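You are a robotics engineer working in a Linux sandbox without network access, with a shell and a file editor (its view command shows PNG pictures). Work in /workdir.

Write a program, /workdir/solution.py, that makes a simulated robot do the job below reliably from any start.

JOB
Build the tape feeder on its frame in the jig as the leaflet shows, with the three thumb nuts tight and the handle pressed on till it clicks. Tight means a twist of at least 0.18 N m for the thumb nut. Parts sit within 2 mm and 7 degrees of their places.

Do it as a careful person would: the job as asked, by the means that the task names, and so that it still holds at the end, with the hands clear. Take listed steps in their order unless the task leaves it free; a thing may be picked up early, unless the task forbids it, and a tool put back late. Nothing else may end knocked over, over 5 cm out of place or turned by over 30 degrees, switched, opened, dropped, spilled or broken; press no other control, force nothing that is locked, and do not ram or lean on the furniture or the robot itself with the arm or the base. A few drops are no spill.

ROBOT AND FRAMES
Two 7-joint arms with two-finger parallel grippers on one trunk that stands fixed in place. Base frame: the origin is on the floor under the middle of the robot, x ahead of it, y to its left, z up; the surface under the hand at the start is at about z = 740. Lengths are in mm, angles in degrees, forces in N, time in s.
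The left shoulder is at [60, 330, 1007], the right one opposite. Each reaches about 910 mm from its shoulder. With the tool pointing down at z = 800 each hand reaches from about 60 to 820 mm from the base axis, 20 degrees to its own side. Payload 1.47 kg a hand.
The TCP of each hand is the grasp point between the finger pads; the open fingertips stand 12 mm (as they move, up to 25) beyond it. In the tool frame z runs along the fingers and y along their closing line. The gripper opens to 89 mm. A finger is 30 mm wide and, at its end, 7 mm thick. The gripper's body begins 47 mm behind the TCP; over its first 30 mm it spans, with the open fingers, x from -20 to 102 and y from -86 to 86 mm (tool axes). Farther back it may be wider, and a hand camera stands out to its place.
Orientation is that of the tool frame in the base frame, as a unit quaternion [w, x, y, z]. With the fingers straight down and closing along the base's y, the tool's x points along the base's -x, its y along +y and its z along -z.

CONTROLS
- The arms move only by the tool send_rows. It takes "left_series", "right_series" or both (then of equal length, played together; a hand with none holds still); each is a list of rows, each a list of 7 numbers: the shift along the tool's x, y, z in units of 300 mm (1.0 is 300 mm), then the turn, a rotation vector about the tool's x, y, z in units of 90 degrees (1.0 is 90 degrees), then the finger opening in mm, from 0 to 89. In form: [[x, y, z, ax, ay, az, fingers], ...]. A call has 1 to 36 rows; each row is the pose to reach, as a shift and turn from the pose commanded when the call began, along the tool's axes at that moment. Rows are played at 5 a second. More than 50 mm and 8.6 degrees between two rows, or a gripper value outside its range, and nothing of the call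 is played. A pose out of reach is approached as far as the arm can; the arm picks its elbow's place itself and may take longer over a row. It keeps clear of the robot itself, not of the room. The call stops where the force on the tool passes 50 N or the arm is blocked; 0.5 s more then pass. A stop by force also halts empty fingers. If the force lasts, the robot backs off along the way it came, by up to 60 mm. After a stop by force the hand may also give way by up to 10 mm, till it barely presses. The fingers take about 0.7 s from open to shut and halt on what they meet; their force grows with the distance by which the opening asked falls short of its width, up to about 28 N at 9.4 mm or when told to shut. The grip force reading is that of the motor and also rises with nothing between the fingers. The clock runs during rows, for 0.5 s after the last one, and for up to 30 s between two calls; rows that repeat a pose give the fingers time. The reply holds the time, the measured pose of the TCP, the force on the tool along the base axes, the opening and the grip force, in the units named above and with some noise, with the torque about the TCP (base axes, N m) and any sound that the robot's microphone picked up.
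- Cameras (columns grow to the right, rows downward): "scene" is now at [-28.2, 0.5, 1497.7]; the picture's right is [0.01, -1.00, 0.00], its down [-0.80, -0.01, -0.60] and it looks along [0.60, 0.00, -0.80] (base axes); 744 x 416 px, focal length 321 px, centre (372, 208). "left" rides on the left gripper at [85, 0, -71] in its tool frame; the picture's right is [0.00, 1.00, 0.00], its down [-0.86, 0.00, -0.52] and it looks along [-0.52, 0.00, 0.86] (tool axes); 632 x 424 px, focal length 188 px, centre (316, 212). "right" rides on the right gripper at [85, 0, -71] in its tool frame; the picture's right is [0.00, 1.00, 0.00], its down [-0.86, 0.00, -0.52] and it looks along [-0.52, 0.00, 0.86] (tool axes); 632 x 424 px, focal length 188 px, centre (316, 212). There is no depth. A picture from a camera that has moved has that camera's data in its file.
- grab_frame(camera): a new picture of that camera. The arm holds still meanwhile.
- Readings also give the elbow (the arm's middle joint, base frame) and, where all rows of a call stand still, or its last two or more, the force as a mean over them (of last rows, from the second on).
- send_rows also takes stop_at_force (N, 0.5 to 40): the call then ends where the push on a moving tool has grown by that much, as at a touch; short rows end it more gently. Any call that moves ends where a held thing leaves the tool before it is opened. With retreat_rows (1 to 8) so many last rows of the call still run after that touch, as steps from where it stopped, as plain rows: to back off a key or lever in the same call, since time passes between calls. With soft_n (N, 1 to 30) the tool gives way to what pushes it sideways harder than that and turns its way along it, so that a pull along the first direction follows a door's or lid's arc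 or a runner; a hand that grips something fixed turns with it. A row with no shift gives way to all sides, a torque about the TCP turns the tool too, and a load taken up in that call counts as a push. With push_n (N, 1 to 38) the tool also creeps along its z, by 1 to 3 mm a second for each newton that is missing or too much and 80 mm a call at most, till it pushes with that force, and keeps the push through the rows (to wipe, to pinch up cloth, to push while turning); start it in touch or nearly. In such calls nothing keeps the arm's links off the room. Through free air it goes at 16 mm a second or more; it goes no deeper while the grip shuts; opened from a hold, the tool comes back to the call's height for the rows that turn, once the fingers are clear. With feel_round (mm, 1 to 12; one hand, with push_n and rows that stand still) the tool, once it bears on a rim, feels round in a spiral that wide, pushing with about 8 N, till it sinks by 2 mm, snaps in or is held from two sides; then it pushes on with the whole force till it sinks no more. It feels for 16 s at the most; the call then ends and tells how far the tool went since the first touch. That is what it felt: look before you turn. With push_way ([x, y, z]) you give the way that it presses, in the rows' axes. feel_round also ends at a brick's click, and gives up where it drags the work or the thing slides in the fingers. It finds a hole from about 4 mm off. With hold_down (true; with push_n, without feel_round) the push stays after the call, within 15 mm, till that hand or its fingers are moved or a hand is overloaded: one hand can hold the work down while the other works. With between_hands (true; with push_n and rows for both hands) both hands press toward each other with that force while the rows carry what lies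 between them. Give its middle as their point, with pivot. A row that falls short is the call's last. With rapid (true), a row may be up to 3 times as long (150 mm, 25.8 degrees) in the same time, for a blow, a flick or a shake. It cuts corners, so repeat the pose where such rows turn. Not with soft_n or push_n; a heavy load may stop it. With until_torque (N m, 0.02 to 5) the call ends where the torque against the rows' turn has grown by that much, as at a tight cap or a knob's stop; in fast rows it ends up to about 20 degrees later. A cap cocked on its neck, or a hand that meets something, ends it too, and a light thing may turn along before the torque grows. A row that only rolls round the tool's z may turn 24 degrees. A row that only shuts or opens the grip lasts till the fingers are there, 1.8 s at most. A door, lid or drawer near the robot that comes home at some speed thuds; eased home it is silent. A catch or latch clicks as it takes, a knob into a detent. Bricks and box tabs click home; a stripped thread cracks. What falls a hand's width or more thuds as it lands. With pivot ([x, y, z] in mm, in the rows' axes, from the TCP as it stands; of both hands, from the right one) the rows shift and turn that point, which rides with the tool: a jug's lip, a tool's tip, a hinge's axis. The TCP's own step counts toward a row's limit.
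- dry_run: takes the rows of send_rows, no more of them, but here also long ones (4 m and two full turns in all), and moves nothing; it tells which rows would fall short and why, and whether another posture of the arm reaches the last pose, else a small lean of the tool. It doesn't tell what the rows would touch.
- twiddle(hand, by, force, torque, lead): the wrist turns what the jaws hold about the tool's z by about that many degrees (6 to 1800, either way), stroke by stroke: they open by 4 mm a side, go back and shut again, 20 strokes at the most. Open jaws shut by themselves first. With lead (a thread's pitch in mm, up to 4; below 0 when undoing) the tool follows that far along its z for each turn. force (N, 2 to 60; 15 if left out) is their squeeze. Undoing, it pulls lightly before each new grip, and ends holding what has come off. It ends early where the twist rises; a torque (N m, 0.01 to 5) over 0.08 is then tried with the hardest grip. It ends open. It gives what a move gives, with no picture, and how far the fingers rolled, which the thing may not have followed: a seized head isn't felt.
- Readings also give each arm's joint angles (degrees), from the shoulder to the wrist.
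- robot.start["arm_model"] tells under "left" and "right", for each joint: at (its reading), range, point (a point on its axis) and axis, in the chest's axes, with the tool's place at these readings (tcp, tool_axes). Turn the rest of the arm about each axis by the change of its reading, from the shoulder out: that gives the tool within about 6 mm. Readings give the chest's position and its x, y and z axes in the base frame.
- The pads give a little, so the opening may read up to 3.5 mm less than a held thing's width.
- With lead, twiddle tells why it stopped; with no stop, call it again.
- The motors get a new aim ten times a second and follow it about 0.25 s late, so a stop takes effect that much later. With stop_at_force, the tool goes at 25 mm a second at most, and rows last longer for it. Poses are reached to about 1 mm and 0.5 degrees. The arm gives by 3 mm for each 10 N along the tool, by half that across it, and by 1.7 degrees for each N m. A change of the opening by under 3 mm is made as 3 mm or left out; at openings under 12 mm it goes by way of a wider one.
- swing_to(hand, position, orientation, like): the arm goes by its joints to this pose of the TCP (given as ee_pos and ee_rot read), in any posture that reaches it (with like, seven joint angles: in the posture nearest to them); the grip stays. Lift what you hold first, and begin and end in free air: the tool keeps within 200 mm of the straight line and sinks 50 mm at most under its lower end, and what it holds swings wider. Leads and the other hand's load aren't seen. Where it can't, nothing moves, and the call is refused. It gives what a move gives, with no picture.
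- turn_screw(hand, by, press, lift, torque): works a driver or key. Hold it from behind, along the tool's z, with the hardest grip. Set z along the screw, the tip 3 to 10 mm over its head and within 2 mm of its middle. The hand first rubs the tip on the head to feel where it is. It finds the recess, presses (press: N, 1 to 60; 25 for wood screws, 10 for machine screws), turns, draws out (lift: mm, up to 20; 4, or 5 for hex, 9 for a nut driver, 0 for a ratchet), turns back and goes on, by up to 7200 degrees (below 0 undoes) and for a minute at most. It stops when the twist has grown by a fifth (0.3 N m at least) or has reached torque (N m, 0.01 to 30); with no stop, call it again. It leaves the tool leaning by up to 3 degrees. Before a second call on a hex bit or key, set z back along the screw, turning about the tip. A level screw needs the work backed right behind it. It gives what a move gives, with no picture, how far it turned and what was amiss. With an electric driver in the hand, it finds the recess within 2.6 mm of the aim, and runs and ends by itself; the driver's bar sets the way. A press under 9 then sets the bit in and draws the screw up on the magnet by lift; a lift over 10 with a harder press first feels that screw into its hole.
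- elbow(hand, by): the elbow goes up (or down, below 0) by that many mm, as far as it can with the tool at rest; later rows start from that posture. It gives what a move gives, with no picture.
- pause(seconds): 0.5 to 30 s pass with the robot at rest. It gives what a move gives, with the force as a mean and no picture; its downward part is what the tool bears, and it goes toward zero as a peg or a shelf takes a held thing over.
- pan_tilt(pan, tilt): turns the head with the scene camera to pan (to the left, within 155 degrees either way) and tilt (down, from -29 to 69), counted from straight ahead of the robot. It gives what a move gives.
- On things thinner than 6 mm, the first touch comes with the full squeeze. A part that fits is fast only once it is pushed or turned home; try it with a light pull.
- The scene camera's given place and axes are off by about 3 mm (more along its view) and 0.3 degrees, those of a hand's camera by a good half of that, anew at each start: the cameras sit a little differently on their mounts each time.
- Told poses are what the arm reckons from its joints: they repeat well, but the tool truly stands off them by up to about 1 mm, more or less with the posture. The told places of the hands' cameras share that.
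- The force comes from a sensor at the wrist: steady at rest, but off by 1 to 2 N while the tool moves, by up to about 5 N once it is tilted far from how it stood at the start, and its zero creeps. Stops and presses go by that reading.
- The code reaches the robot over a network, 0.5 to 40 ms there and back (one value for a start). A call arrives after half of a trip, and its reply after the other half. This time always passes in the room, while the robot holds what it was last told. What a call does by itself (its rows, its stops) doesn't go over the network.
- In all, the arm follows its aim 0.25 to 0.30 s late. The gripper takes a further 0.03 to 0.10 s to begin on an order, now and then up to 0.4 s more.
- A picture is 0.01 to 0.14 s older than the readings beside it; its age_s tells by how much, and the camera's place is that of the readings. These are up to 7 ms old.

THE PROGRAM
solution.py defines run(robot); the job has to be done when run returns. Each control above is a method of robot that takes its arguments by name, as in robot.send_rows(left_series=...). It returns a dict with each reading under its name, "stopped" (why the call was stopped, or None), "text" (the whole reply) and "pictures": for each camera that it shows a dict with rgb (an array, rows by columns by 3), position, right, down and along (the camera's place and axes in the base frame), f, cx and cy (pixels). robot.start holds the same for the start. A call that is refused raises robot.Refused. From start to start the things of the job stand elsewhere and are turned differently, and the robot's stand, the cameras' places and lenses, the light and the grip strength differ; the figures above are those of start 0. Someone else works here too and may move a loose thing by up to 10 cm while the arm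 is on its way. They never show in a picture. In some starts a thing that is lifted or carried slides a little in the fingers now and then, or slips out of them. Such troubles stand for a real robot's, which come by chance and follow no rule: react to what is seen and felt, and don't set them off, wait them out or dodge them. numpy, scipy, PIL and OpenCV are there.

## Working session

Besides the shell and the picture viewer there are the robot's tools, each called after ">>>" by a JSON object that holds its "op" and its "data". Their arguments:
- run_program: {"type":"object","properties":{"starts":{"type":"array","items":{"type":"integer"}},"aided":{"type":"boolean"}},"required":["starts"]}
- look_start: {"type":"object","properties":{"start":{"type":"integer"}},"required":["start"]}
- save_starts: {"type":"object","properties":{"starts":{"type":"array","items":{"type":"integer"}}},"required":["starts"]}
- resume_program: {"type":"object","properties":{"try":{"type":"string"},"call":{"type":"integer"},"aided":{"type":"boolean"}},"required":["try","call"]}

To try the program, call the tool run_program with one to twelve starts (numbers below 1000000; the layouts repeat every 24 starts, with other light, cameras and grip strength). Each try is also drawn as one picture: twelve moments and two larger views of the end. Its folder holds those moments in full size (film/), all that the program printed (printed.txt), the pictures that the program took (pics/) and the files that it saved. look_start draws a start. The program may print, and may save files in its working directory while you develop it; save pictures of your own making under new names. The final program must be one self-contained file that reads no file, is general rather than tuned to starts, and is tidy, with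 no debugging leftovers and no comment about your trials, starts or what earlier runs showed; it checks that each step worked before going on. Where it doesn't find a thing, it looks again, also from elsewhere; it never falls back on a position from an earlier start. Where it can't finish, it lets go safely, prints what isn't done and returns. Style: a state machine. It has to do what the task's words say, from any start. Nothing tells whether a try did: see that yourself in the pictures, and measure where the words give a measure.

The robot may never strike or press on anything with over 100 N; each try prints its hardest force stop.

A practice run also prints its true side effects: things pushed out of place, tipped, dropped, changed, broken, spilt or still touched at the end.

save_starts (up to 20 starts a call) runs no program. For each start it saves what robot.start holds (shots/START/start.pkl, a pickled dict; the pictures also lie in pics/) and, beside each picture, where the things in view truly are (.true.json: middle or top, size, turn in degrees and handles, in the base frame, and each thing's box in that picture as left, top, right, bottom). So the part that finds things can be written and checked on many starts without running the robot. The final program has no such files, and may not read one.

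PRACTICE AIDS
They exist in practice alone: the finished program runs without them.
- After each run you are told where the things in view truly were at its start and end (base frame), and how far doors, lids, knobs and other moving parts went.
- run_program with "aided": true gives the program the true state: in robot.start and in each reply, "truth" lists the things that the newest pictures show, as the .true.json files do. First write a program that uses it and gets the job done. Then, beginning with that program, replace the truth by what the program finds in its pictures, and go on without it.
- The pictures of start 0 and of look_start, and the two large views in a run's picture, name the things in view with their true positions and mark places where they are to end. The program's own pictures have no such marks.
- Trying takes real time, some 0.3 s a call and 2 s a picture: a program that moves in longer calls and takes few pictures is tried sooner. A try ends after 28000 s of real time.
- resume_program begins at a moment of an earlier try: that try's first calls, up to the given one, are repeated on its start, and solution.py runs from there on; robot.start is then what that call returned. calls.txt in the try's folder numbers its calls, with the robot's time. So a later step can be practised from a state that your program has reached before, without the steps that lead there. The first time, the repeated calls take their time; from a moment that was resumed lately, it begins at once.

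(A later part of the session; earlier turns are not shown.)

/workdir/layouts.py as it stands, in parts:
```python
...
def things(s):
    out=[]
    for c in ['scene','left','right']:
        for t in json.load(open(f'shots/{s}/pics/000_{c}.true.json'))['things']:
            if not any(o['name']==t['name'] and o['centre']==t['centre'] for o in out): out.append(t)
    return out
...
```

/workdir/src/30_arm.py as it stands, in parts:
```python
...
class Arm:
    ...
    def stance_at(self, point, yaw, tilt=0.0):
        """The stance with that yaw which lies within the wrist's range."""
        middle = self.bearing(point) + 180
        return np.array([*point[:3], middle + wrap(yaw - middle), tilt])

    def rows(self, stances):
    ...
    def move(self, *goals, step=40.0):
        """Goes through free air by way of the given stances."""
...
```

>>> {"op": "run_program", "data": {"starts": [24,25,32,27], "aided": true}}

```text
start 24: the program crashed; ended at 13 s after 6 calls; force stops 0; side effects: none; picture: runs/009_start24/film.png
truly, at the start (base frame, mm): white gear middle [741.0, 450.0, 751.0], turned 120.0 degrees; yellow gear middle [586.0, 223.0, 747.0], turned -114.0 degrees; sprocket wheel middle [726.0, 193.0, 745.0], turned -100.0 degrees; stepper drive middle [640.0, 503.0, 751.0], turned 125.0 degrees; feeder control card middle [345.0, 104.0, 746.0], turned -87.0 degrees; guide roller middle [654.0, 237.0, 750.0], turned 93.0 degrees; guide roller middle [511.0, 222.0, 750.0], turned -21.0 degrees; peel wheel middle [743.0, -240.0, 749.0], turned 21.0 degrees; pinch wheel middle [611.0, -372.0, 749.0], turned -141.0 degrees; latch lever middle [550.0, -467.0, 749.0], turned 146.0 degrees; feeder side cover middle [703.0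, -25.0, 748.0], turned -87.0 degrees; thumb nut middle [430.0, -189.0, 747.0], turned 51.0 degrees; thumb nut middle [390.0, -50.0, 747.0], turned -39.0 degrees; thumb nut middle [573.0, -278.0, 747.0], turned -10.0 degrees; feeder handle middle [563.0, -230.0, 753.0], turned -4.0 degrees; feeder frame middle [576.0, -2.0, 766.0], turned -90.0 degrees
truly, at the end (base frame, mm): white gear middle [741.0, 450.0, 751.0], turned 120.0 degrees; yellow gear middle [586.0, 223.0, 747.0], turned -114.0 degrees; sprocket wheel middle [726.0, 193.0, 745.0], turned -100.0 degrees; stepper drive middle [640.0, 503.0, 751.0], turned 125.0 degrees; feeder control card middle [345.0, 104.0, 746.0], turned -87.0 degrees; guide roller middle [654.0, 237.0, 750.0], turned 93.0 degrees; guide roller middle [511.0, 222.0, 750.0], turned -21.0 degrees; peel wheel middle [743.0, -240.0, 749.0], turned 21.0 degrees; pinch wheel middle [611.0, -372.0, 749.0], turned -141.0 degrees; latch lever middle [550.0, -467.0, 749.0], turned 146.0 degrees; feeder side cover middle [703.0, -25.0, 748.0], turned -87.0 degrees; thumb nut middle [430.0, -189.0, 747.0], turned 51.0 degrees; thumb nut middle [390.0, -50.0, 747.0], turned -39.0 degrees; thumb nut middle [573.0, -278.0, 747.0], turned -10.0 degrees; feeder handle middle [563.0, -230.0, 753.0], turned -4.0 degrees
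Traceback (most recent call last):
  File "solution.py", line 242, in run
    fx,fy,_=[t for t in T if t['name']=='feeder frame'][0]['centre']
            ~~~~~~~~~~~~~~~~~~~~~~~~~~~~~~~~~~~~~~~~~~~^^^
IndexError: list index out of range

start 25: the program crashed; ended at 13 s after 6 calls; force stops 0; side effects: none; picture: runs/009_start25/film.png
truly, at the start (base frame, mm): white gear middle [480.0, 197.0, 751.0], turned -111.0 degrees; yellow gear middle [751.0, 309.0, 747.0], turned -25.0 degrees; sprocket wheel middle [777.0, 185.0, 745.0], turned -163.0 degrees; stepper drive middle [645.0, 233.0, 751.0], turned -84.0 degrees; feeder control card middle [646.0, 314.0, 746.0], turned -174.0 degrees; guide roller middle [806.0, 339.0, 750.0], turned -27.0 degrees; guide roller middle [584.0, 170.0, 750.0], turned -8.0 degrees; peel wheel middle [783.0, -394.0, 749.0], turned -94.0 degrees; pinch wheel middle [660.0, -366.0, 749.0], turned 46.0 degrees; latch lever middle [687.0, -519.0, 749.0], turned -142.0 degrees; feeder side cover middle [813.0, -38.0, 748.0], turned 92.0 degrees; thumb nut middle [707.0, 12.0, 747.0], turned -163.0 degrees; thumb nut middle [507.0, -166.0, 747.0], turned -25.0 degrees; thumb nut middle [395.0, -331.0, 747.0], turned 57.0 degrees; feeder handle middle [713.0, -67.0, 753.0], turned 66.0 degrees; feeder frame middle [626.0, -52.0, 766.0], turned -90.0 degrees
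truly, at the end (base frame, mm): white gear middle [480.0, 197.0, 751.0], turned -111.0 degrees; yellow gear middle [751.0, 309.0, 747.0], turned -25.0 degrees; sprocket wheel middle [777.0, 185.0, 745.0], turned -163.0 degrees; stepper drive middle [645.0, 233.0, 751.0], turned -84.0 degrees; feeder control card middle [646.0, 314.0, 746.0], turned -174.0 degrees; guide roller middle [584.0, 170.0, 750.0], turned -8.0 degrees; peel wheel middle [783.0, -394.0, 749.0], turned -94.0 degrees; pinch wheel middle [660.0, -366.0, 749.0], turned 46.0 degrees; latch lever middle [687.0, -519.0, 749.0], turned -142.0 degrees; feeder side cover middle [813.0, -38.0, 748.0], turned 92.0 degrees; thumb nut middle [707.0, 12.0, 747.0], turned -163.0 degrees; thumb nut middle [507.0, -166.0, 747.0], turned -25.0 degrees; thumb nut middle [395.0, -331.0, 747.0], turned 57.0 degrees; feeder handle middle [713.0, -67.0, 753.0], turned 66.0 degrees
Traceback (most recent call last):
  File "solution.py", line 242, in run
    fx,fy,_=[t for t in T if t['name']=='feeder frame'][0]['centre']
            ~~~~~~~~~~~~~~~~~~~~~~~~~~~~~~~~~~~~~~~~~~~^^^
IndexError: list index out of range

start 32: the program crashed; ended at 13 s after 6 calls; force stops 0; side effects: none; picture: runs/009_start32/film.png
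truly, at the start (base frame, mm): white gear middle [408.0, 72.0, 751.0], turned 9.0 degrees; yellow gear middle [831.0, 232.0, 747.0], turned -105.0 degrees; sprocket wheel middle [908.0, 218.0, 745.0], turned 179.0 degrees; stepper drive middle [318.0, 198.0, 751.0], turned -179.0 degrees; feeder control card middle [670.0, 258.0, 746.0], turned -3.0 degrees; guide roller middle [740.0, 314.0, 750.0], turned -4.0 degrees; guide roller middle [442.0, 241.0, 750.0], turned 21.0 degrees; peel wheel middle [423.0, -29.0, 749.0], turned -113.0 degrees; pinch wheel middle [730.0, -237.0, 749.0], turned 147.0 degrees; latch lever middle [556.0, -244.0, 749.0], turned -116.0 degrees; feeder side cover middle [710.0, 45.0, 748.0], turned -83.0 degrees; thumb nut middle [493.0, -316.0, 747.0], turned -65.0 degrees; thumb nut middle [707.0, -379.0, 747.0], turned 43.0 degrees; thumb nut middle [648.0, -377.0, 747.0], turned 102.0 degrees; feeder handle middle [660.0, -243.0, 753.0], turned 11.0 degrees; feeder frame middle [576.0, -2.0, 766.0], turned -90.0 degrees
truly, at the end (base frame, mm): white gear middle [408.0, 72.0, 751.0], turned 9.0 degrees; yellow gear middle [831.0, 232.0, 747.0], turned -105.0 degrees; sprocket wheel middle [908.0, 218.0, 745.0], turned 179.0 degrees; stepper drive middle [318.0, 198.0, 751.0], turned -179.0 degrees; feeder control card middle [670.0, 258.0, 746.0], turned -3.0 degrees; guide roller middle [740.0, 314.0, 750.0], turned -4.0 degrees; guide roller middle [442.0, 241.0, 750.0], turned 21.0 degrees; peel wheel middle [423.0, -29.0, 749.0], turned -113.0 degrees; pinch wheel middle [730.0, -237.0, 749.0], turned 147.0 degrees; latch lever middle [556.0, -244.0, 749.0], turned -116.0 degrees; feeder side cover middle [710.0, 45.0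, 748.0], turned -83.0 degrees; thumb nut middle [493.0, -316.0, 747.0], turned -65.0 degrees; thumb nut middle [707.0, -379.0, 747.0], turned 43.0 degrees; thumb nut middle [648.0, -377.0, 747.0], turned 102.0 degrees; feeder handle middle [660.0, -243.0, 753.0], turned 11.0 degrees
Traceback (most recent call last):
  File "solution.py", line 242, in run
    fx,fy,_=[t for t in T if t['name']=='feeder frame'][0]['centre']
            ~~~~~~~~~~~~~~~~~~~~~~~~~~~~~~~~~~~~~~~~~~~^^^
IndexError: list index out of range

start 27: the program crashed; ended at 13 s after 6 calls; force stops 0; side effects: none; picture: runs/009_start27/film.png
truly, at the start (base frame, mm): white gear middle [672.0, 128.0, 751.0], turned -36.0 degrees; yellow gear middle [755.0, 186.0, 747.0], turned -43.0 degrees; sprocket wheel middle [381.0, 220.0, 745.0], turned 22.0 degrees; stepper drive middle [724.0, 385.0, 751.0], turned 45.0 degrees; feeder control card middle [582.0, 241.0, 746.0], turned -179.0 degrees; guide roller middle [437.0, 90.0, 750.0], turned 82.0 degrees; guide roller middle [522.0, 149.0, 750.0], turned 33.0 degrees; peel wheel middle [383.0, -233.0, 749.0], turned 34.0 degrees; pinch wheel middle [491.0, -96.0, 749.0], turned 24.0 degrees; latch lever middle [623.0, -511.0, 749.0], turned 74.0 degrees; feeder side cover middle [734.0, -88.0, 748.0], turned -92.0 degrees; thumb nut middle [775.0, -348.0, 747.0], turned -75.0 degrees; thumb nut middle [599.0, -370.0, 747.0], turned 82.0 degrees; thumb nut middle [353.0, -368.0, 747.0], turned 172.0 degrees; feeder handle middle [425.0, -474.0, 753.0], turned 21.0 degrees; feeder frame middle [576.0, -102.0, 766.0], turned -90.0 degrees
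truly, at the end (base frame, mm): white gear middle [672.0, 128.0, 751.0], turned -36.0 degrees; yellow gear middle [755.0, 186.0, 747.0], turned -43.0 degrees; sprocket wheel middle [381.0, 220.0, 745.0], turned 22.0 degrees; stepper drive middle [724.0, 385.0, 751.0], turned 45.0 degrees; feeder control card middle [582.0, 241.0, 746.0], turned -179.0 degrees; guide roller middle [437.0, 90.0, 750.0], turned 82.0 degrees; guide roller middle [522.0, 149.0, 750.0], turned 33.0 degrees; peel wheel middle [383.0, -233.0, 749.0], turned 34.0 degrees; pinch wheel middle [491.0, -96.0, 749.0], turned 24.0 degrees; latch lever middle [623.0, -511.0, 749.0], turned 74.0 degrees; feeder side cover middle [734.0, -88.0, 748.0], turned -92.0 degrees; thumb nut middle [775.0, -348.0, 747.0], turned -75.0 degrees; thumb nut middle [599.0, -370.0, 747.0], turned 82.0 degrees; thumb nut middle [353.0, -368.0, 747.0], turned 172.0 degrees; feeder handle middle [425.0, -474.0, 753.0], turned 21.0 degrees
Traceback (most recent call last):
  File "solution.py", line 242, in run
    fx,fy,_=[t for t in T if t['name']=='feeder frame'][0]['centre']
            ~~~~~~~~~~~~~~~~~~~~~~~~~~~~~~~~~~~~~~~~~~~^^^
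IndexError: list index out of range
```

```bash
cd /workdir; ls; ls src dev runs; cat src/00_head.py
```

```text
dev
layouts.py
pics
runs
shots
solution.py
src
start0
dev:
base.py
e1.py
e2.py
e3.py
e4.py
e5.py
e6.py
fit.py
frame0.pkl
frame1.pkl
g1.py
g2.py
g3.py
g4.py
g5.py
geo.py
v.py

runs:
002_start1
004_start0
005_start0
006_start0
007_start1
008_start0
009_start24
009_start25
009_start27
009_start32

src:
00_head.py
30_arm.py
"""Builds the tape feeder on its frame, in the order of the leaflet.

Lengths are in mm, angles in degrees, forces in N. A pose is a 4 x 4 matrix. A stance is a hand's
[x, y, z, yaw, tilt]: its TCP, its turn about the vertical and its lean about the closing line.
The hand's own axes have z up along the fingers, y along the closing line and the camera at -x.
"""
import itertools
import math
from dataclasses import dataclass, field
from enum import Enum, auto
from functools import cached_property

import cv2
import numpy as np
from scipy.spatial.transform import Rotation

BENCH_Z = 740.0


# ---------------------------------------------------------------- geometry

def pose_of(x, y, z, yaw=0.0, tilt=0.0):
    c, s = math.cos(math.radians(yaw)), math.sin(math.radians(yaw))
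    ct, st = math.cos(math.radians(tilt)), math.sin(math.radians(tilt))
    return np.array([[c * ct, -s, c * st, x], [s * ct, c, s * st, y], [-st, 0, ct, z], [0, 0, 0, 1]])


def twist(values):
    """The pose of a shift (three values) and a rotation vector (three more)."""
    pose = np.eye(4)
    pose[:3, :3] = cv2.Rodrigues(np.radians(np.asarray(values[3:], float)))[0]
    pose[:3, 3] = values[:3]
    return pose


def inverse(pose):
    return np.linalg.inv(pose)


def apply(pose, points):
    return np.asarray(points, float) @ pose[:3, :3].T + pose[:3, 3]


def yaw_of(pose):
    return math.degrees(math.atan2(-pose[0, 1], pose[1, 1]))


def lean_of(pose):
    return math.degrees(math.acos(np.clip(pose[2, 2], -1, 1)))


def wrap(angle, period=360.0):
    return (angle + period / 2) % period - period / 2


def apart(a, b):
    """The level distance between two poses."""
    return float(np.linalg.norm(a[:2, 3] - b[:2, 3]))


@dataclass
class Prism:
    """An upright convex prism; without height it is a mark on a face.

    `edges` tells which of its edges show in pictures: t(op), b(ottom), s(ides).
    """
    outline: np.ndarray
    low: float
    high: float
    edges: str = "t"


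def disc(x, y, radius, low, high, edges="t", sides=None):
    count = sides or int(np.clip(2.4 * radius, 12, 48))
    angles = np.arange(count) * 2 * np.pi / count
    reach = radius / math.cos(math.pi / count)
    corners = np.stack([x + reach * np.sin(angles), y - reach * np.cos(angles)], 1)
    return Prism(corners, low, high, edges)


def block(x, y, length, width, low, high, edges="t"):
    corners = np.array([[-1, -1], [1, -1], [1, 1], [-1, 1]]) * [length / 2, width / 2] + [x, y]
    return Prism(corners, low, high, edges)


def ring(x, y, radius, z):
    return disc(x, y, radius, z, z)


class Shape:
    """A thing made of prisms: tells its visible edges, what it hides and how near points are."""

    def __init__(self, *prisms, spacing=2.5):
        planes, self.firsts, samples = [], [], []
        for prism in prisms:
            sides = np.roll(prism.outline, -1, 0) - prism.outline
            lengths = np.linalg.norm(sides, axis=1)
            ways = np.c_[sides / lengths[:, None], np.zeros(len(sides))]
            normals = np.cross(ways, [0, 0, 1])
            if prism.high > prism.low:
                self.firsts.append(len(planes))
                planes += [[*n, -n[:2] @ p] for n, p in zip(normals, prism.outline)]
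                planes += [[0, 0, 1, -prism.high], [0, 0, -1, prism.low]]
            for i, corner in enumerate(prism.outline):
                for key, z in (("t", prism.high), ("b", prism.low)):
                    if key in prism.edges:
                        samples += [[[*(corner + f * sides[i]), z], ways[i], ways[i], -ways[i]]
                                    for f in self._spread(lengths[i], spacing)]
                if "s" in prism.edges:
                    height = prism.high - prism.low
                    samples += [[[*corner, prism.low + f * height], [0, 0, 1], normals[i - 1], normals[i]]
                                for f in self._spread(height, spacing)]
        self.planes = np.array(planes, float)
        self.samples = np.array(samples, float).reshape(-1, 4, 3)
        self.corners = np.array([[*p, z] for prism in prisms for p in prism.outline
                                 for z in (prism.low, prism.high)])

    @staticmethod
    def _spread(length, spacing):
        count = max(1, round(length / spacing))
        return (np.arange(count) + 0.5) / count

    def distance(self, points):
        """How far each point is outside the shape, at the least; below zero inside."""
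        depth = points @ self.planes[:, :3].T + self.planes[:, 3]
        return np.maximum.reduceat(depth, self.firsts, axis=1).min(1)

    def hides(self, points, eye):
        depth = points @ self.planes[:, :3].T + self.planes[:, 3] + 0.1
        slope = (eye - points) @ self.planes[:, :3].T
        slope[slope == 0] = 1e-9
        crossing = -depth / slope
        enter = np.maximum.reduceat(np.where(slope < 0, crossing, 0), self.firsts, axis=1)
        leave = np.minimum.reduceat(np.where(slope > 0, crossing, 1), self.firsts, axis=1)
        return (np.maximum(enter, 0) < np.minimum(leave, 1)).any(1)

    def edges(self, eye):
        """Points on the edges that show from `eye`, and the edges' directions there."""
        points, ways, before, after = self.samples.transpose(1, 0, 2)
        sight = eye - points
        outline = (sight * before).sum(1) * (sight * after).sum(1) <= 0
        points, ways = points[outline], ways[outline]
        shown = ~self.hides(points, eye)
        return points[shown], ways[shown]
```

```bash
cd /workdir; cat src/30_arm.py; cat dev/e6.py; cat dev/geo.py; cat layouts.py
```

```text
# ---------------------------------------------------------------- arms

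TOOL_IN_HAND = np.diag([-1.0, 1.0, -1.0, 1.0])
SHOULDER = np.array([60.0, 330.0, 1007.0])
ARM_SPAN = (170.0, 644.0)       # from the shoulder to the wrist's centre
WRIST_OFFSET, HAND_LENGTH = 76.0, 247.0
FULL_OPEN = 89.0


class Setback(Exception):
    """Something went other than planned; the state machine takes stock and tries again."""


class Arm:
    def __init__(self, robot, side):
        self.robot, self.side = robot, side
        self.sign = 1 if side == "left" else -1
        self.shoulder = SHOULDER * [1, self.sign, 1]
        self.home = np.array([340.0, 560.0 * self.sign, 950.0, 180.0, 0.0])
        self.mount = np.eye(4)      # where the camera truly is, from its told place
        self.read(robot.start)
        self.opening = min(self.width, FULL_OPEN)
        self.resync()

    def read(self, reply):
        w, x, y, z = reply[self.side + "_ee_rot"]
        tool = np.eye(4)
        tool[:3, :3] = Rotation.from_quat([x, y, z, w]).as_matrix()
        tool[:3, 3] = reply[self.side + "_ee_pos"]
        self.pose = tool @ TOOL_IN_HAND
        self.force = np.array(reply[self.side + "_force"], float)
        self.torque = np.array(reply[self.side + "_wrist_torque"], float)
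        self.width = reply[self.side + "_gripper_width"]
        self.joints = reply[self.side + "_joint angles"]
        self.reply = reply

    def resync(self):
        """Takes the measured pose for the commanded one."""
        self.aim = self.pose.copy()
        position = self.pose[:3, 3]
        rough = self.bearing(position) + 180 + self.sign * self.joints[6]
        tilt = math.degrees(math.atan2(-self.pose[2, 0], self.pose[2, 2]))
        self.stance = np.array([*position, rough + wrap(yaw_of(self.pose) - rough), tilt])

    def bearing(self, point):
        return math.degrees(math.atan2(point[1] - self.shoulder[1], point[0] - self.shoulder[0]))

    def stance_at(self, point, yaw, tilt=0.0):
        """The stance with that yaw which lies within the wrist's range."""
        middle = self.bearing(point) + 180
        return np.array([*point[:3], middle + wrap(yaw - middle), tilt])

    def rows(self, stances):
        origin = inverse(self.aim @ TOOL_IN_HAND)
        rows = []
        for stance in stances:
            step = origin @ pose_of(*stance) @ TOOL_IN_HAND
            turn = Rotation.from_matrix(step[:3, :3]).as_rotvec(degrees=True)
            rows.append([*(step[:3, 3] / 300).tolist(), *(turn / 90).tolist(), float(self.opening)])
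        return {self.side + "_series": rows}

    def play(self, stances, **options):
        """Plays one row for each stance; tells whether the call was stopped."""
        self.read(self.robot.send_rows(**self.rows(stances), **options))
        self.stance = np.array(stances[-1], float)
        self.aim = pose_of(*self.stance)
        if self.reply["stopped"] or np.linalg.norm(self.pose[:3, 3] - self.stance[:3]) > 4:
            self.resync()
        return bool(self.reply["stopped"])

    def move(self, *goals, step=40.0):
        """Goes through free air by way of the given stances."""
        path, at = [], self.stance
        for goal in goals:
            change = goal - at
            count = max(np.linalg.norm(change[:3]) / step, np.linalg.norm(change[3:]) / 8.0)
            count = max(1, math.ceil(count))
            path += [at + change * i / count for i in range(1, count + 1)] + [goal]
            at = goal
        while path:
            count = sum(1 for _ in itertools.takewhile(lambda s: abs(s[3] - self.stance[3]) < 170, path[:36]))
            piece, path = path[:count], path[count:]
            if self.play(piece) or np.linalg.norm(self.pose[:3, 3] - piece[-1][:3]) > 4:
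                raise Setback(f"the {self.side} arm did not get through: {self.reply['stopped']}")

import pickle
def run(robot):
    A={s:Arm(robot,s) for s in('left','right')}; log=[]
    def shot(a,tag):
        log.append((tag,a.side,a.pose,a.width,robot.grab_frame(camera=a.side)['pictures'][a.side]))
        print(tag,a.side,a.stance.round(1),(a.pose[:3,3]-a.stance[:3]).round(1),round(wrap(yaw_of(a.pose)-a.stance[3]),2),round(lean_of(a.pose)-a.stance[4],2),a.joints)
    for a in A.values(): a.move(a.home)
    robot.pan_tilt(pan=0,tilt=50)
    r=robot.grab_frame(camera='scene'); log.append(('scene','scene',None,None,r['pictures']['scene']))
    T=r['truth']; T=T['things'] if isinstance(T,dict) else T
    fx,fy,_=[t for t in T if t['name']=='feeder frame'][0]['centre']
    pickle.dump(T,open('truth.pkl','wb'))
    a=A['left']
    for st in ([600,300,800,180,0],[900,300,770,180,0],[297,345,765,180,0],[250,345,765,180,0]):
        print(st,robot.dry_run(**a.rows([np.array(st,float)])))
    for a in A.values():
        s=a.sign
        for x,y,z,t in ((400,420,920,0),(560,420,920,0),(700,400,890,25),(700,140,890,25),(560,140,920,0),(400,140,920,0)):
            a.move(np.array([x,y*s,z,180,t],float)); shot(a,'survey')
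        p=[fx,fy+21+s*90,830]
        for yaw in (180-90*s,180,180+90*s):
            a.move(a.stance_at(p,yaw)); shot(a,'cal')
        a.move(a.stance+[0,0,60,0,0],a.home)
    pickle.dump(log,open('log.pkl','wb'))
import json,cv2,numpy as np
def load(f):
    c=json.load(open(f[:-4]+'.json'))
    for k in('position','right','down','along'): c[k]=np.array(c[k],float)
    c['rgb']=cv2.imread(f)[:,:,::-1].copy(); return c
def ray(c,u,v):
    d=c['along']+c['right']*(u-c['cx'])/c['f']+c['down']*(v-c['cy'])/c['f']; return d/np.linalg.norm(d)
def proj(c,P):
    d=np.asarray(P,float)-c['position']; z=d@c['along']
    return np.stack([c['cx']+c['f']*(d@c['right'])/z,c['cy']+c['f']*(d@c['down'])/z],-1)
def tri(obs):
    A=np.zeros((3,3));b=np.zeros(3)
    for c,u,v in obs:
        d=ray(c,u,v);M=np.eye(3)-np.outer(d,d);A+=M;b+=M@c['position']
    return np.linalg.solve(A,b)
def rect(c,O,U,V,w,h,s,interp=cv2.INTER_CUBIC):
    a,b=np.meshgrid((np.arange(int(w*s))+.5)/s,(np.arange(int(h*s))+.5)/s)
    P=np.array(O,float)+a[...,None]*np.array(U,float)+b[...,None]*np.array(V,float)
    uv=proj(c,P).astype(np.float32)-0.5
    return cv2.remap(c['rgb'],uv[...,0],uv[...,1],interp)
def top(c,x,y,z,w,h,s):
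    return rect(c,[x+h/2,y+w/2,z],[0,-1,0],[-1,0,0],w,h,s)
def sheet(ims,cols,out):
    H=max(i.shape[0] for i in ims);W=max(i.shape[1] for i in ims)
    rows=(len(ims)+cols-1)//cols
    o=np.zeros((rows*H,cols*W,3),np.uint8)
    for k,i in enumerate(ims): o[k//cols*H:k//cols*H+i.shape[0],k%cols*W:k%cols*W+i.shape[1]]=i
    cv2.imwrite(out,o[:,:,::-1])
import json,glob,pickle
import numpy as np
def things(s):
    out=[]
    for c in ['scene','left','right']:
        for t in json.load(open(f'shots/{s}/pics/000_{c}.true.json'))['things']:
            if not any(o['name']==t['name'] and o['centre']==t['centre'] for o in out): out.append(t)
    return out
if __name__=='__main__':
  by={}
  for s in range(24):
    T=things(s)
    for t in T: by.setdefault(t['name'],[]).append((s,t))
  for n,l in by.items():
    print(n,len(l),set(tuple(t['size']) for s,t in l), set(tuple(t['foot_top_z']) for s,t in l), set(t['tilt'] for s,t in l))
    print('   ',' '.join(f"{s}:({t['centre'][0]:.0f},{t['centre'][1]:.0f},{t['yaw']:.0f})" for s,t in l))
```

```bash
cd /workdir; cat dev/fit.py; cat dev/g4.py | head -80; cat shots/0/pics/000_scene.true.json | head -c 1500
```

```text
from geo import *
from scipy.spatial.transform import Rotation as Rot
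from scipy.ndimage import map_coordinates
CAM_T=np.array([85.,0,-71.])
def camR(c): return np.stack([c['right'],c['down'],c['along']],1)
def ortho(R):
    u,_,v=np.linalg.svd(R); return u@v
def adj(c,m,d=None):
    R=ortho(camR(c)); p=c['position']+R@m[:3]; R=R@Rot.from_rotvec(np.radians(m[3:])).as_matrix()
    if d is not None: p=p+d[:3]; R=Rot.from_rotvec(np.radians(d[3:])).as_matrix()@R
    o=dict(c); o['position']=p; o['right'],o['down'],o['along']=R.T; return o
def cyl(x,y,r,z0,z1,e='tbs',n=None): return ('c',x,y,r,z0,z1,e,n)
def prism(poly,z0,z1,e='tbs',n=6): return ('p',np.array(poly,float),z0,z1,e,n)
def box(x0,x1,y0,y1,z0,z1,e='tbs',n=6): return prism([(x0,y0),(x1,y0),(x1,y1),(x0,y1)],z0,z1,e,n)
def seg(a,b,n=8): return ('s',np.array(a,float),np.array(b,float),n)
def ngon(x,y,r,a,k): return [(x+r*np.cos(np.radians(a+360*i/k)),y+r*np.sin(np.radians(a+360*i/k))) for i in range(k)]
def samples(prims,eye):
    P=[];T=[];I=[]
    def line(a,b,n,i):
        t=(np.arange(n)+.75)/(n+.5); P.append(a+t[:,None]*(b-a)); T.append(np.tile((b-a)/(np.linalg.norm(b-a)+1e-9),(n,1))); I.extend([i]*n)
    for i,p in enumerate(prims):
        if p[0]=='c':
            _,x,y,r,z0,z1,e,n=p; n=n or 12
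            a0=np.arctan2(eye[1]-y,eye[0]-x)
            for k,z,a in (('t',z1,a0+np.arange(n)*2*np.pi/n),('b',z0,a0+np.linspace(-1.2,1.2,n//2))):
                if k in e:
                    P.append(np.stack([x+r*np.cos(a),y+r*np.sin(a),z+0*a],1)); T.append(np.stack([-np.sin(a),np.cos(a),0*a],1)); I.extend([i]*len(a))
            if 's' in e:
                da=np.arccos(min(1,r/np.hypot(eye[1]-y,eye[0]-x)))
                for a in (a0-da,a0+da):
                    q=[x+r*np.cos(a),y+r*np.sin(a)]; line(np.array(q+[z0]),np.array(q+[z1]),5,i)
        elif p[0]=='p':
            _,poly,z0,z1,e,n=p
            for a,b in zip(poly,np.roll(poly,-1,0)):
                if 't' in e: line(np.append(a,z1),np.append(b,z1),n,i)
                if 'b' in e: line(np.append(a,z0),np.append(b,z0),n,i)
                if 's' in e: line(np.append(a,z0),np.append(a,z1),4,i)
        else: line(p[1],p[2],p[3],i)
    return np.concatenate(P),np.concatenate(T),np.array(I)
def visible(prims,P,eye,eps=.15):
    D=eye-P; ok=np.ones(len(P),bool)
    for p in prims:
        if p[0]=='s': continue
        z0,z1=(p[4],p[5]) if p[0]=='c' else (p[2],p[3])
        if z1-z0<.3: continue
        lo=np.maximum((z0-P[:,2])/D[:,2],0); hi=(z1-eps-P[:,2])/D[:,2]
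        if p[0]=='c':
            q=P[:,:2]-[p[1],p[2]]; t=np.clip(-(q*D[:,:2]).sum(1)/(D[:,:2]**2).sum(1),lo,hi)
            ok&=~((hi>lo)&(np.linalg.norm(q+t[:,None]*D[:,:2],axis=1)<p[3]-eps))
        else:
            for a,b in zip(p[1],np.roll(p[1],-1,0)):
                n=np.array([b[1]-a[1],a[0]-b[0]]);n/=np.linalg.norm(n)
                s=(P[:,:2]-a)@n+eps; v=D[:,:2]@n; v=np.where(abs(v)<1e-9,1e-9,v); t=-s/v
                lo=np.where(v<0,np.maximum(lo,t),lo); hi=np.where(v>0,np.minimum(hi,t),hi)
            ok&=~(hi>lo)
    return ok
def search(img,uv,n,rng,sig=None):
    s=np.arange(-rng-1,rng+1.01,.25); t=np.stack([-n[:,1],n[:,0]],1)
    pr=0
    for k in (-1,0,1):
        q=(uv[:,None]+s[None,:,None]*n[:,None]+k*.8*t[:,None]-.5).astype(np.float32)
        pr=pr+cv2.remap(img,q[...,0],q[...,1],cv2.INTER_CUBIC,borderMode=cv2.BORDER_REPLICATE)/3
    g=np.linalg.norm(pr[:,4:]-pr[:,:-4],axis=2); s=s[2:-2]
    pk=(g[:,1:-1]>=g[:,:-2])&(g[:,1:-1]>=g[:,2:])
    sc=np.where(pk,np.sqrt(g[:,1:-1])*np.exp(-.5*(s[1:-1]/(sig or rng*.8))**2),0)
    k=sc.argmax(1)+1; r=np.arange(len(uv)); a,b,c=g[r,k-1],g[r,k],g[r,k+1]
    off=s[k]+.25*np.clip(.5*(a-c)/np.minimum(a-2*b+c,-1e-6),-1,1)
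    return off,np.where(sc.max(1)>0,b,0)
def okpix(uv): return (uv[:,0]>4)&(uv[:,0]<628)&(uv[:,1]>4)&((uv[:,1]<236)|((uv[:,1]<330)&(abs(uv[:,0]-316)<60))|((uv[:,1]<290)&(abs(uv[:,0]-316)>185)))
def bundle(model,par,free,views,hands,mount,dv,ranges,maxd=230,sd=(.4,.08),pri=5,verbose=True,mpri=(3,.4)):
    names=list(free); nf=len(names); H=sorted(mount); N=nf+6*len(H)+6*len(views); par0=dict(par)
    for rng in ranges:
        A=np.zeros((N,N));g=np.zeros(N);allr=[]
        prims=model(par); pert=[]
        for k in names:
            q=dict(par);q[k]+=.01;pert.append(model(q))
        for vi,(c,h) in enumerate(zip(views,hands)):
            ca=adj(c,mount[h],dv[vi]); eye=ca['position']
            P,T,I=samples(prims,eye); uv=proj(ca,P)
            m=visible(prims,P,eye)&okpix(uv)&((P-eye)@ca['along']>20)&(np.linalg.norm(P-eye,axis=1)<maxd)
            if m.sum()<4: continue
            P,T,uv=P[m],T[m],uv[m]; t=proj(ca,P+.1*T)-uv; tl=np.linalg.norm(t,axis=1); t/=tl[:,None]+1e-9; n=np.stack([-t[:,1],t[:,0]],1)
            off,st=search(c['rgb'].astype(np.float32),uv,n,rng)
            w=np.clip(st/30,0,1)**2*(st>7)*(tl>.03)/(1+(off/(.3*rng))**2)/.5**2
            J=np.zeros((len(P),N))
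            for j,pp in enumerate(pert): J[:,j]=((proj(ca,samples(pp,eye)[0][m])-uv)*n).sum(1)/.01
            for j in range(6):
                e=np.zeros(6);e[j]=.01
                J[:,nf+6*H.index(h)+j]=((proj(adj(c,mount[h]+e,dv[vi]),P)-uv)*n).sum(1)/.01
                J[:,nf+6*len(H)+6*vi+j]=((proj(adj(c,mount[h],dv[vi]+e),P)-uv)*n).sum(1)/.01
            A+=J.T@(J*w[:,None]);g+=J.T@(w*off);allr+=list(off[st>15])
        s=np.concatenate([np.full(nf,pri)]+[[mpri[0]]*3+[mpri[1]]*3]*len(H)+[[sd[0]]*3+[sd[1]]*3]*len(views))
        x0=np.concatenate([[par[k]-par0[k] for k in names]]+[mount[h] for h in H]+list(dv))
        A+=np.diag(1/s**2);g-=x0/s**2
        d=np.linalg.solve(A,g)
        for j,k in enumerate(names): par[k]+=d[j]
        for j,h in enumerate(H): mount[h]=mount[h]+d[nf+6*j:nf+6*j+6]
        dv+=d[nf+6*len(H):].reshape(-1,6)
        if verbose: print(rng,len(allr),np.median(np.abs(allr)).round(3))
    return np.sqrt(np.diag(np.linalg.inv(A)))
def overlay(c,prims,box,sc,flip=True):
    P,T,I=samples(prims,c['position']); m=visible(prims,P,c['position'])&((P-c['position'])@c['along']>10)
    im=cv2.resize(np.ascontiguousarray(c['rgb'][box[1]:box[3],box[0]:box[2]]),None,fx=sc,fy=sc,interpolation=cv2.INTER_CUBIC)
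    for u,v in (proj(c,P[m])-box[:2])*sc-.5:
        if abs(u)<5000 and abs(v)<5000: cv2.circle(im,(int(u*16),int(v*16)),16,(255,0,255),-1,cv2.LINE_AA,4)
    return im[::-1,::-1] if flip else im
from fit import *
import pickle
L=pickle.load(open('/workdir/runs/006_start0/log.pkl','rb'))
par,mount,dv=pickle.load(open('frame1.pkl','rb'))
V=lambda name:[adj(c,mount[h]) for n,h,c in L if n==name]
def local(c,x,y,yaw,z,w,h,s,tick=5):
    a=np.radians(yaw);U=np.array([np.cos(a),np.sin(a),0]);W=np.array([np.sin(a),-np.cos(a),0])
    im=rect(c,np.array([x,y,z])-U*w/2-W*h/2,U,W,w,h,s).copy()
    for j in range(-200,201,tick):
        l=16 if j==0 else (9 if j%(2*tick)==0 else 4)
        cv2.line(im,(int((j+w/2)*s),0),(int((j+w/2)*s),l),(255,0,0)); cv2.line(im,(0,int((j+h/2)*s)),(l,int((j+h/2)*s)),(255,0,0))
    return im
if __name__=='__main__':
    c=V('cover')
    sheet([local(c[3],703,-25,-87,743,330,120,4.5,10),local(c[1],703,-25,-87,757,330,120,4.5,10)],1,'/tmp/a.png')
    sheet([local(V('card')[0],345,104,-87,742,80,60,6),local(V('card')[0],345,104,-87,753,80,60,6),local(V('stepper')[1],640,503,125,761,80,60,6),local(V('stepper')[1],640,503,125,748,80,60,6),local(V('lever')[0],550,-467,146,755,100,40,4.8),local(V('lever')[0],550,-467,146,759,100,40,4.8)],3,'/tmp/b.png')
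{"time_s": 0.0, "things": [{"name": "white gear", "centre": [741.0, 450.0, 751.0], "size": [41.0, 41.0, 21.0], "yaw": 120.0, "tilt": 0, "foot_top_z": [740.0, 761.0], "box": [232, 150, 246, 160]}, {"name": "yellow gear", "centre": [586.0, 223.0, 747.0], "size": [43.0, 43.0, 14.0], "yaw": -114.0, "tilt": 0, "foot_top_z": [740.0, 754.0], "box": [293, 186, 308, 198]}, {"name": "sprocket wheel", "centre": [726.0, 193.0, 745.0], "size": [47.0, 47.0, 10.0], "yaw": -100.0, "tilt": 0, "foot_top_z": [740.0, 750.0], "box": [308, 152, 323, 165]}, {"name": "stepper drive", "centre": [640.0, 503.0, 751.0], "size": [28.0, 51.0, 21.0], "yaw": 125.0, "tilt": 0, "foot_top_z": [740.0, 761.0], "box": [206, 170, 219, 185]}, {"name": "feeder control card", "centre": [345.0, 104.0, 746.0], "size": [70.0, 40.0, 13.0], "yaw": -87.0, "tilt": 0, "foot_top_z": [740.0, 753.0], "box": [319, 257, 347, 272]}, {"name": "guide roller", "centre": [654.0, 237.0, 750.0], "size": [14.0, 14.0, 20.0], "yaw": 93.0, "tilt": 0, "foot_top_z": [740.0, 761.0], "box": [296, 170, 302, 177]}, {"name": "guide roller", "centre": [511.0, 222.0, 750.0], "size": [14.0, 14.0, 20.0], "yaw": -21.0, "tilt": 0, "foot_top_z": [740.0, 761.0], "box": [294, 206, 300, 214]}, {"name": "peel wheel", "centre": [743.0, -240.0, 749.0], "size": [36.0, 36.0, 17.0], "yaw": 21.0, "tilt": 0, "foot_top_z": [740.0, 757.0]}, {"name": "pinch wheel", "centre": [611.0, -372.0, 749.0], "size": [22.0, 22.0, 17.0], "yaw": -141.0, "tilt": 0, "foot_top_z": [7
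```

View /workdir/start0/pics/000_scene.png

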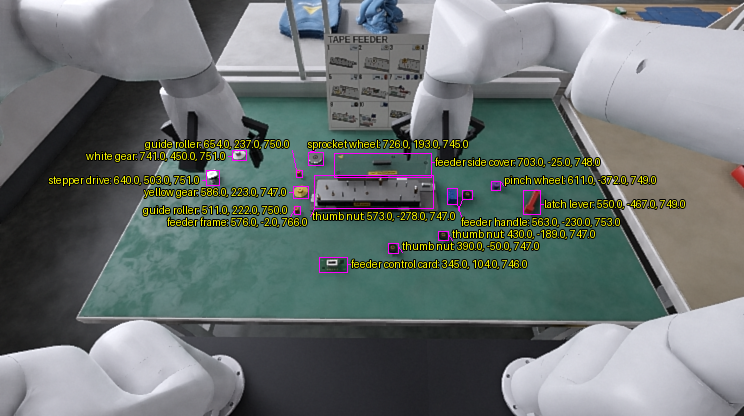

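```bash
cd /workdir; python - <<'E'
import layouts
d={s:[t['centre'][:2] for t in layouts.things(s) if t['name']=='feeder frame'] for s in range(24)}
print(d)
E
cat > dev/e6.py <<'E'

import pickle
def run(robot):
    A={s:Arm(robot,s) for s in('left','right')}; log=[]; TT=[]
    def keep(r):
        T=r['truth']; T=T['things'] if isinstance(T,dict) else T
        TT.append(T); return T
    T=keep(robot.start)
    def shot(a,tag):
        r=robot.grab_frame(camera=a.side); keep(r)
        log.append((tag,a.side,a.pose,a.width,r['pictures'][a.side]))
    for a in A.values(): a.move(a.home)
    robot.pan_tilt(pan=0,tilt=50)
    r=robot.grab_frame(camera='scene'); keep(r); log.append(('scene','scene',None,None,r['pictures']['scene']))
    fx,fy,_=[t for T in TT for t in T if t['name']=='feeder frame'][0]['centre']
    a=A['left']
    for st in ([900,300,770,180,0],):
        print(st,robot.dry_run(**a.rows([np.array(st,float)])))
    for a in A.values():
        s=a.sign
        for x,y,z,t in ((400,420,920,0),(560,420,920,0),(700,400,890,25),(700,140,890,25),(560,140,920,0),(400,140,920,0)):
            a.move(np.array([x,y*s,z,180,t],float)); shot(a,'survey')
        p=[fx,fy+21+s*90,830]
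        for yaw in (180-90*s,180,180+90*s):
            a.move(a.stance_at(p,yaw)); shot(a,'cal')
        a.move(a.stance+[0,0,60,0,0],a.home)
    pickle.dump(log,open('log.pkl','wb')); pickle.dump(TT,open('truth.pkl','wb'))
E
cat src/00_head.py src/30_arm.py dev/e6.py > solution.py
```

```text
{0: [[576.0, -2.0]], 1: [[626.0, -52.0]], 2: [[576.0, -102.0]], 3: [[576.0, -102.0]], 4: [[576.0, -2.0]], 5: [[626.0, -52.0]], 6: [[576.0, -102.0]], 7: [[576.0, -2.0]], 8: [[576.0, -2.0]], 9: [[576.0, 48.0]], 10: [[576.0, -2.0]], 11: [[626.0, 48.0]], 12: [[576.0, 98.0]], 13: [[576.0, -2.0]], 14: [[576.0, 98.0]], 15: [[626.0, -52.0]], 16: [[576.0, -2.0]], 17: [[576.0, -2.0]], 18: [[576.0, 98.0]], 19: [[576.0, -52.0]], 20: [[576.0, -2.0]], 21: [[576.0, -102.0]], 22: [[576.0, -2.0]], 23: [[626.0, -102.0]]}
```

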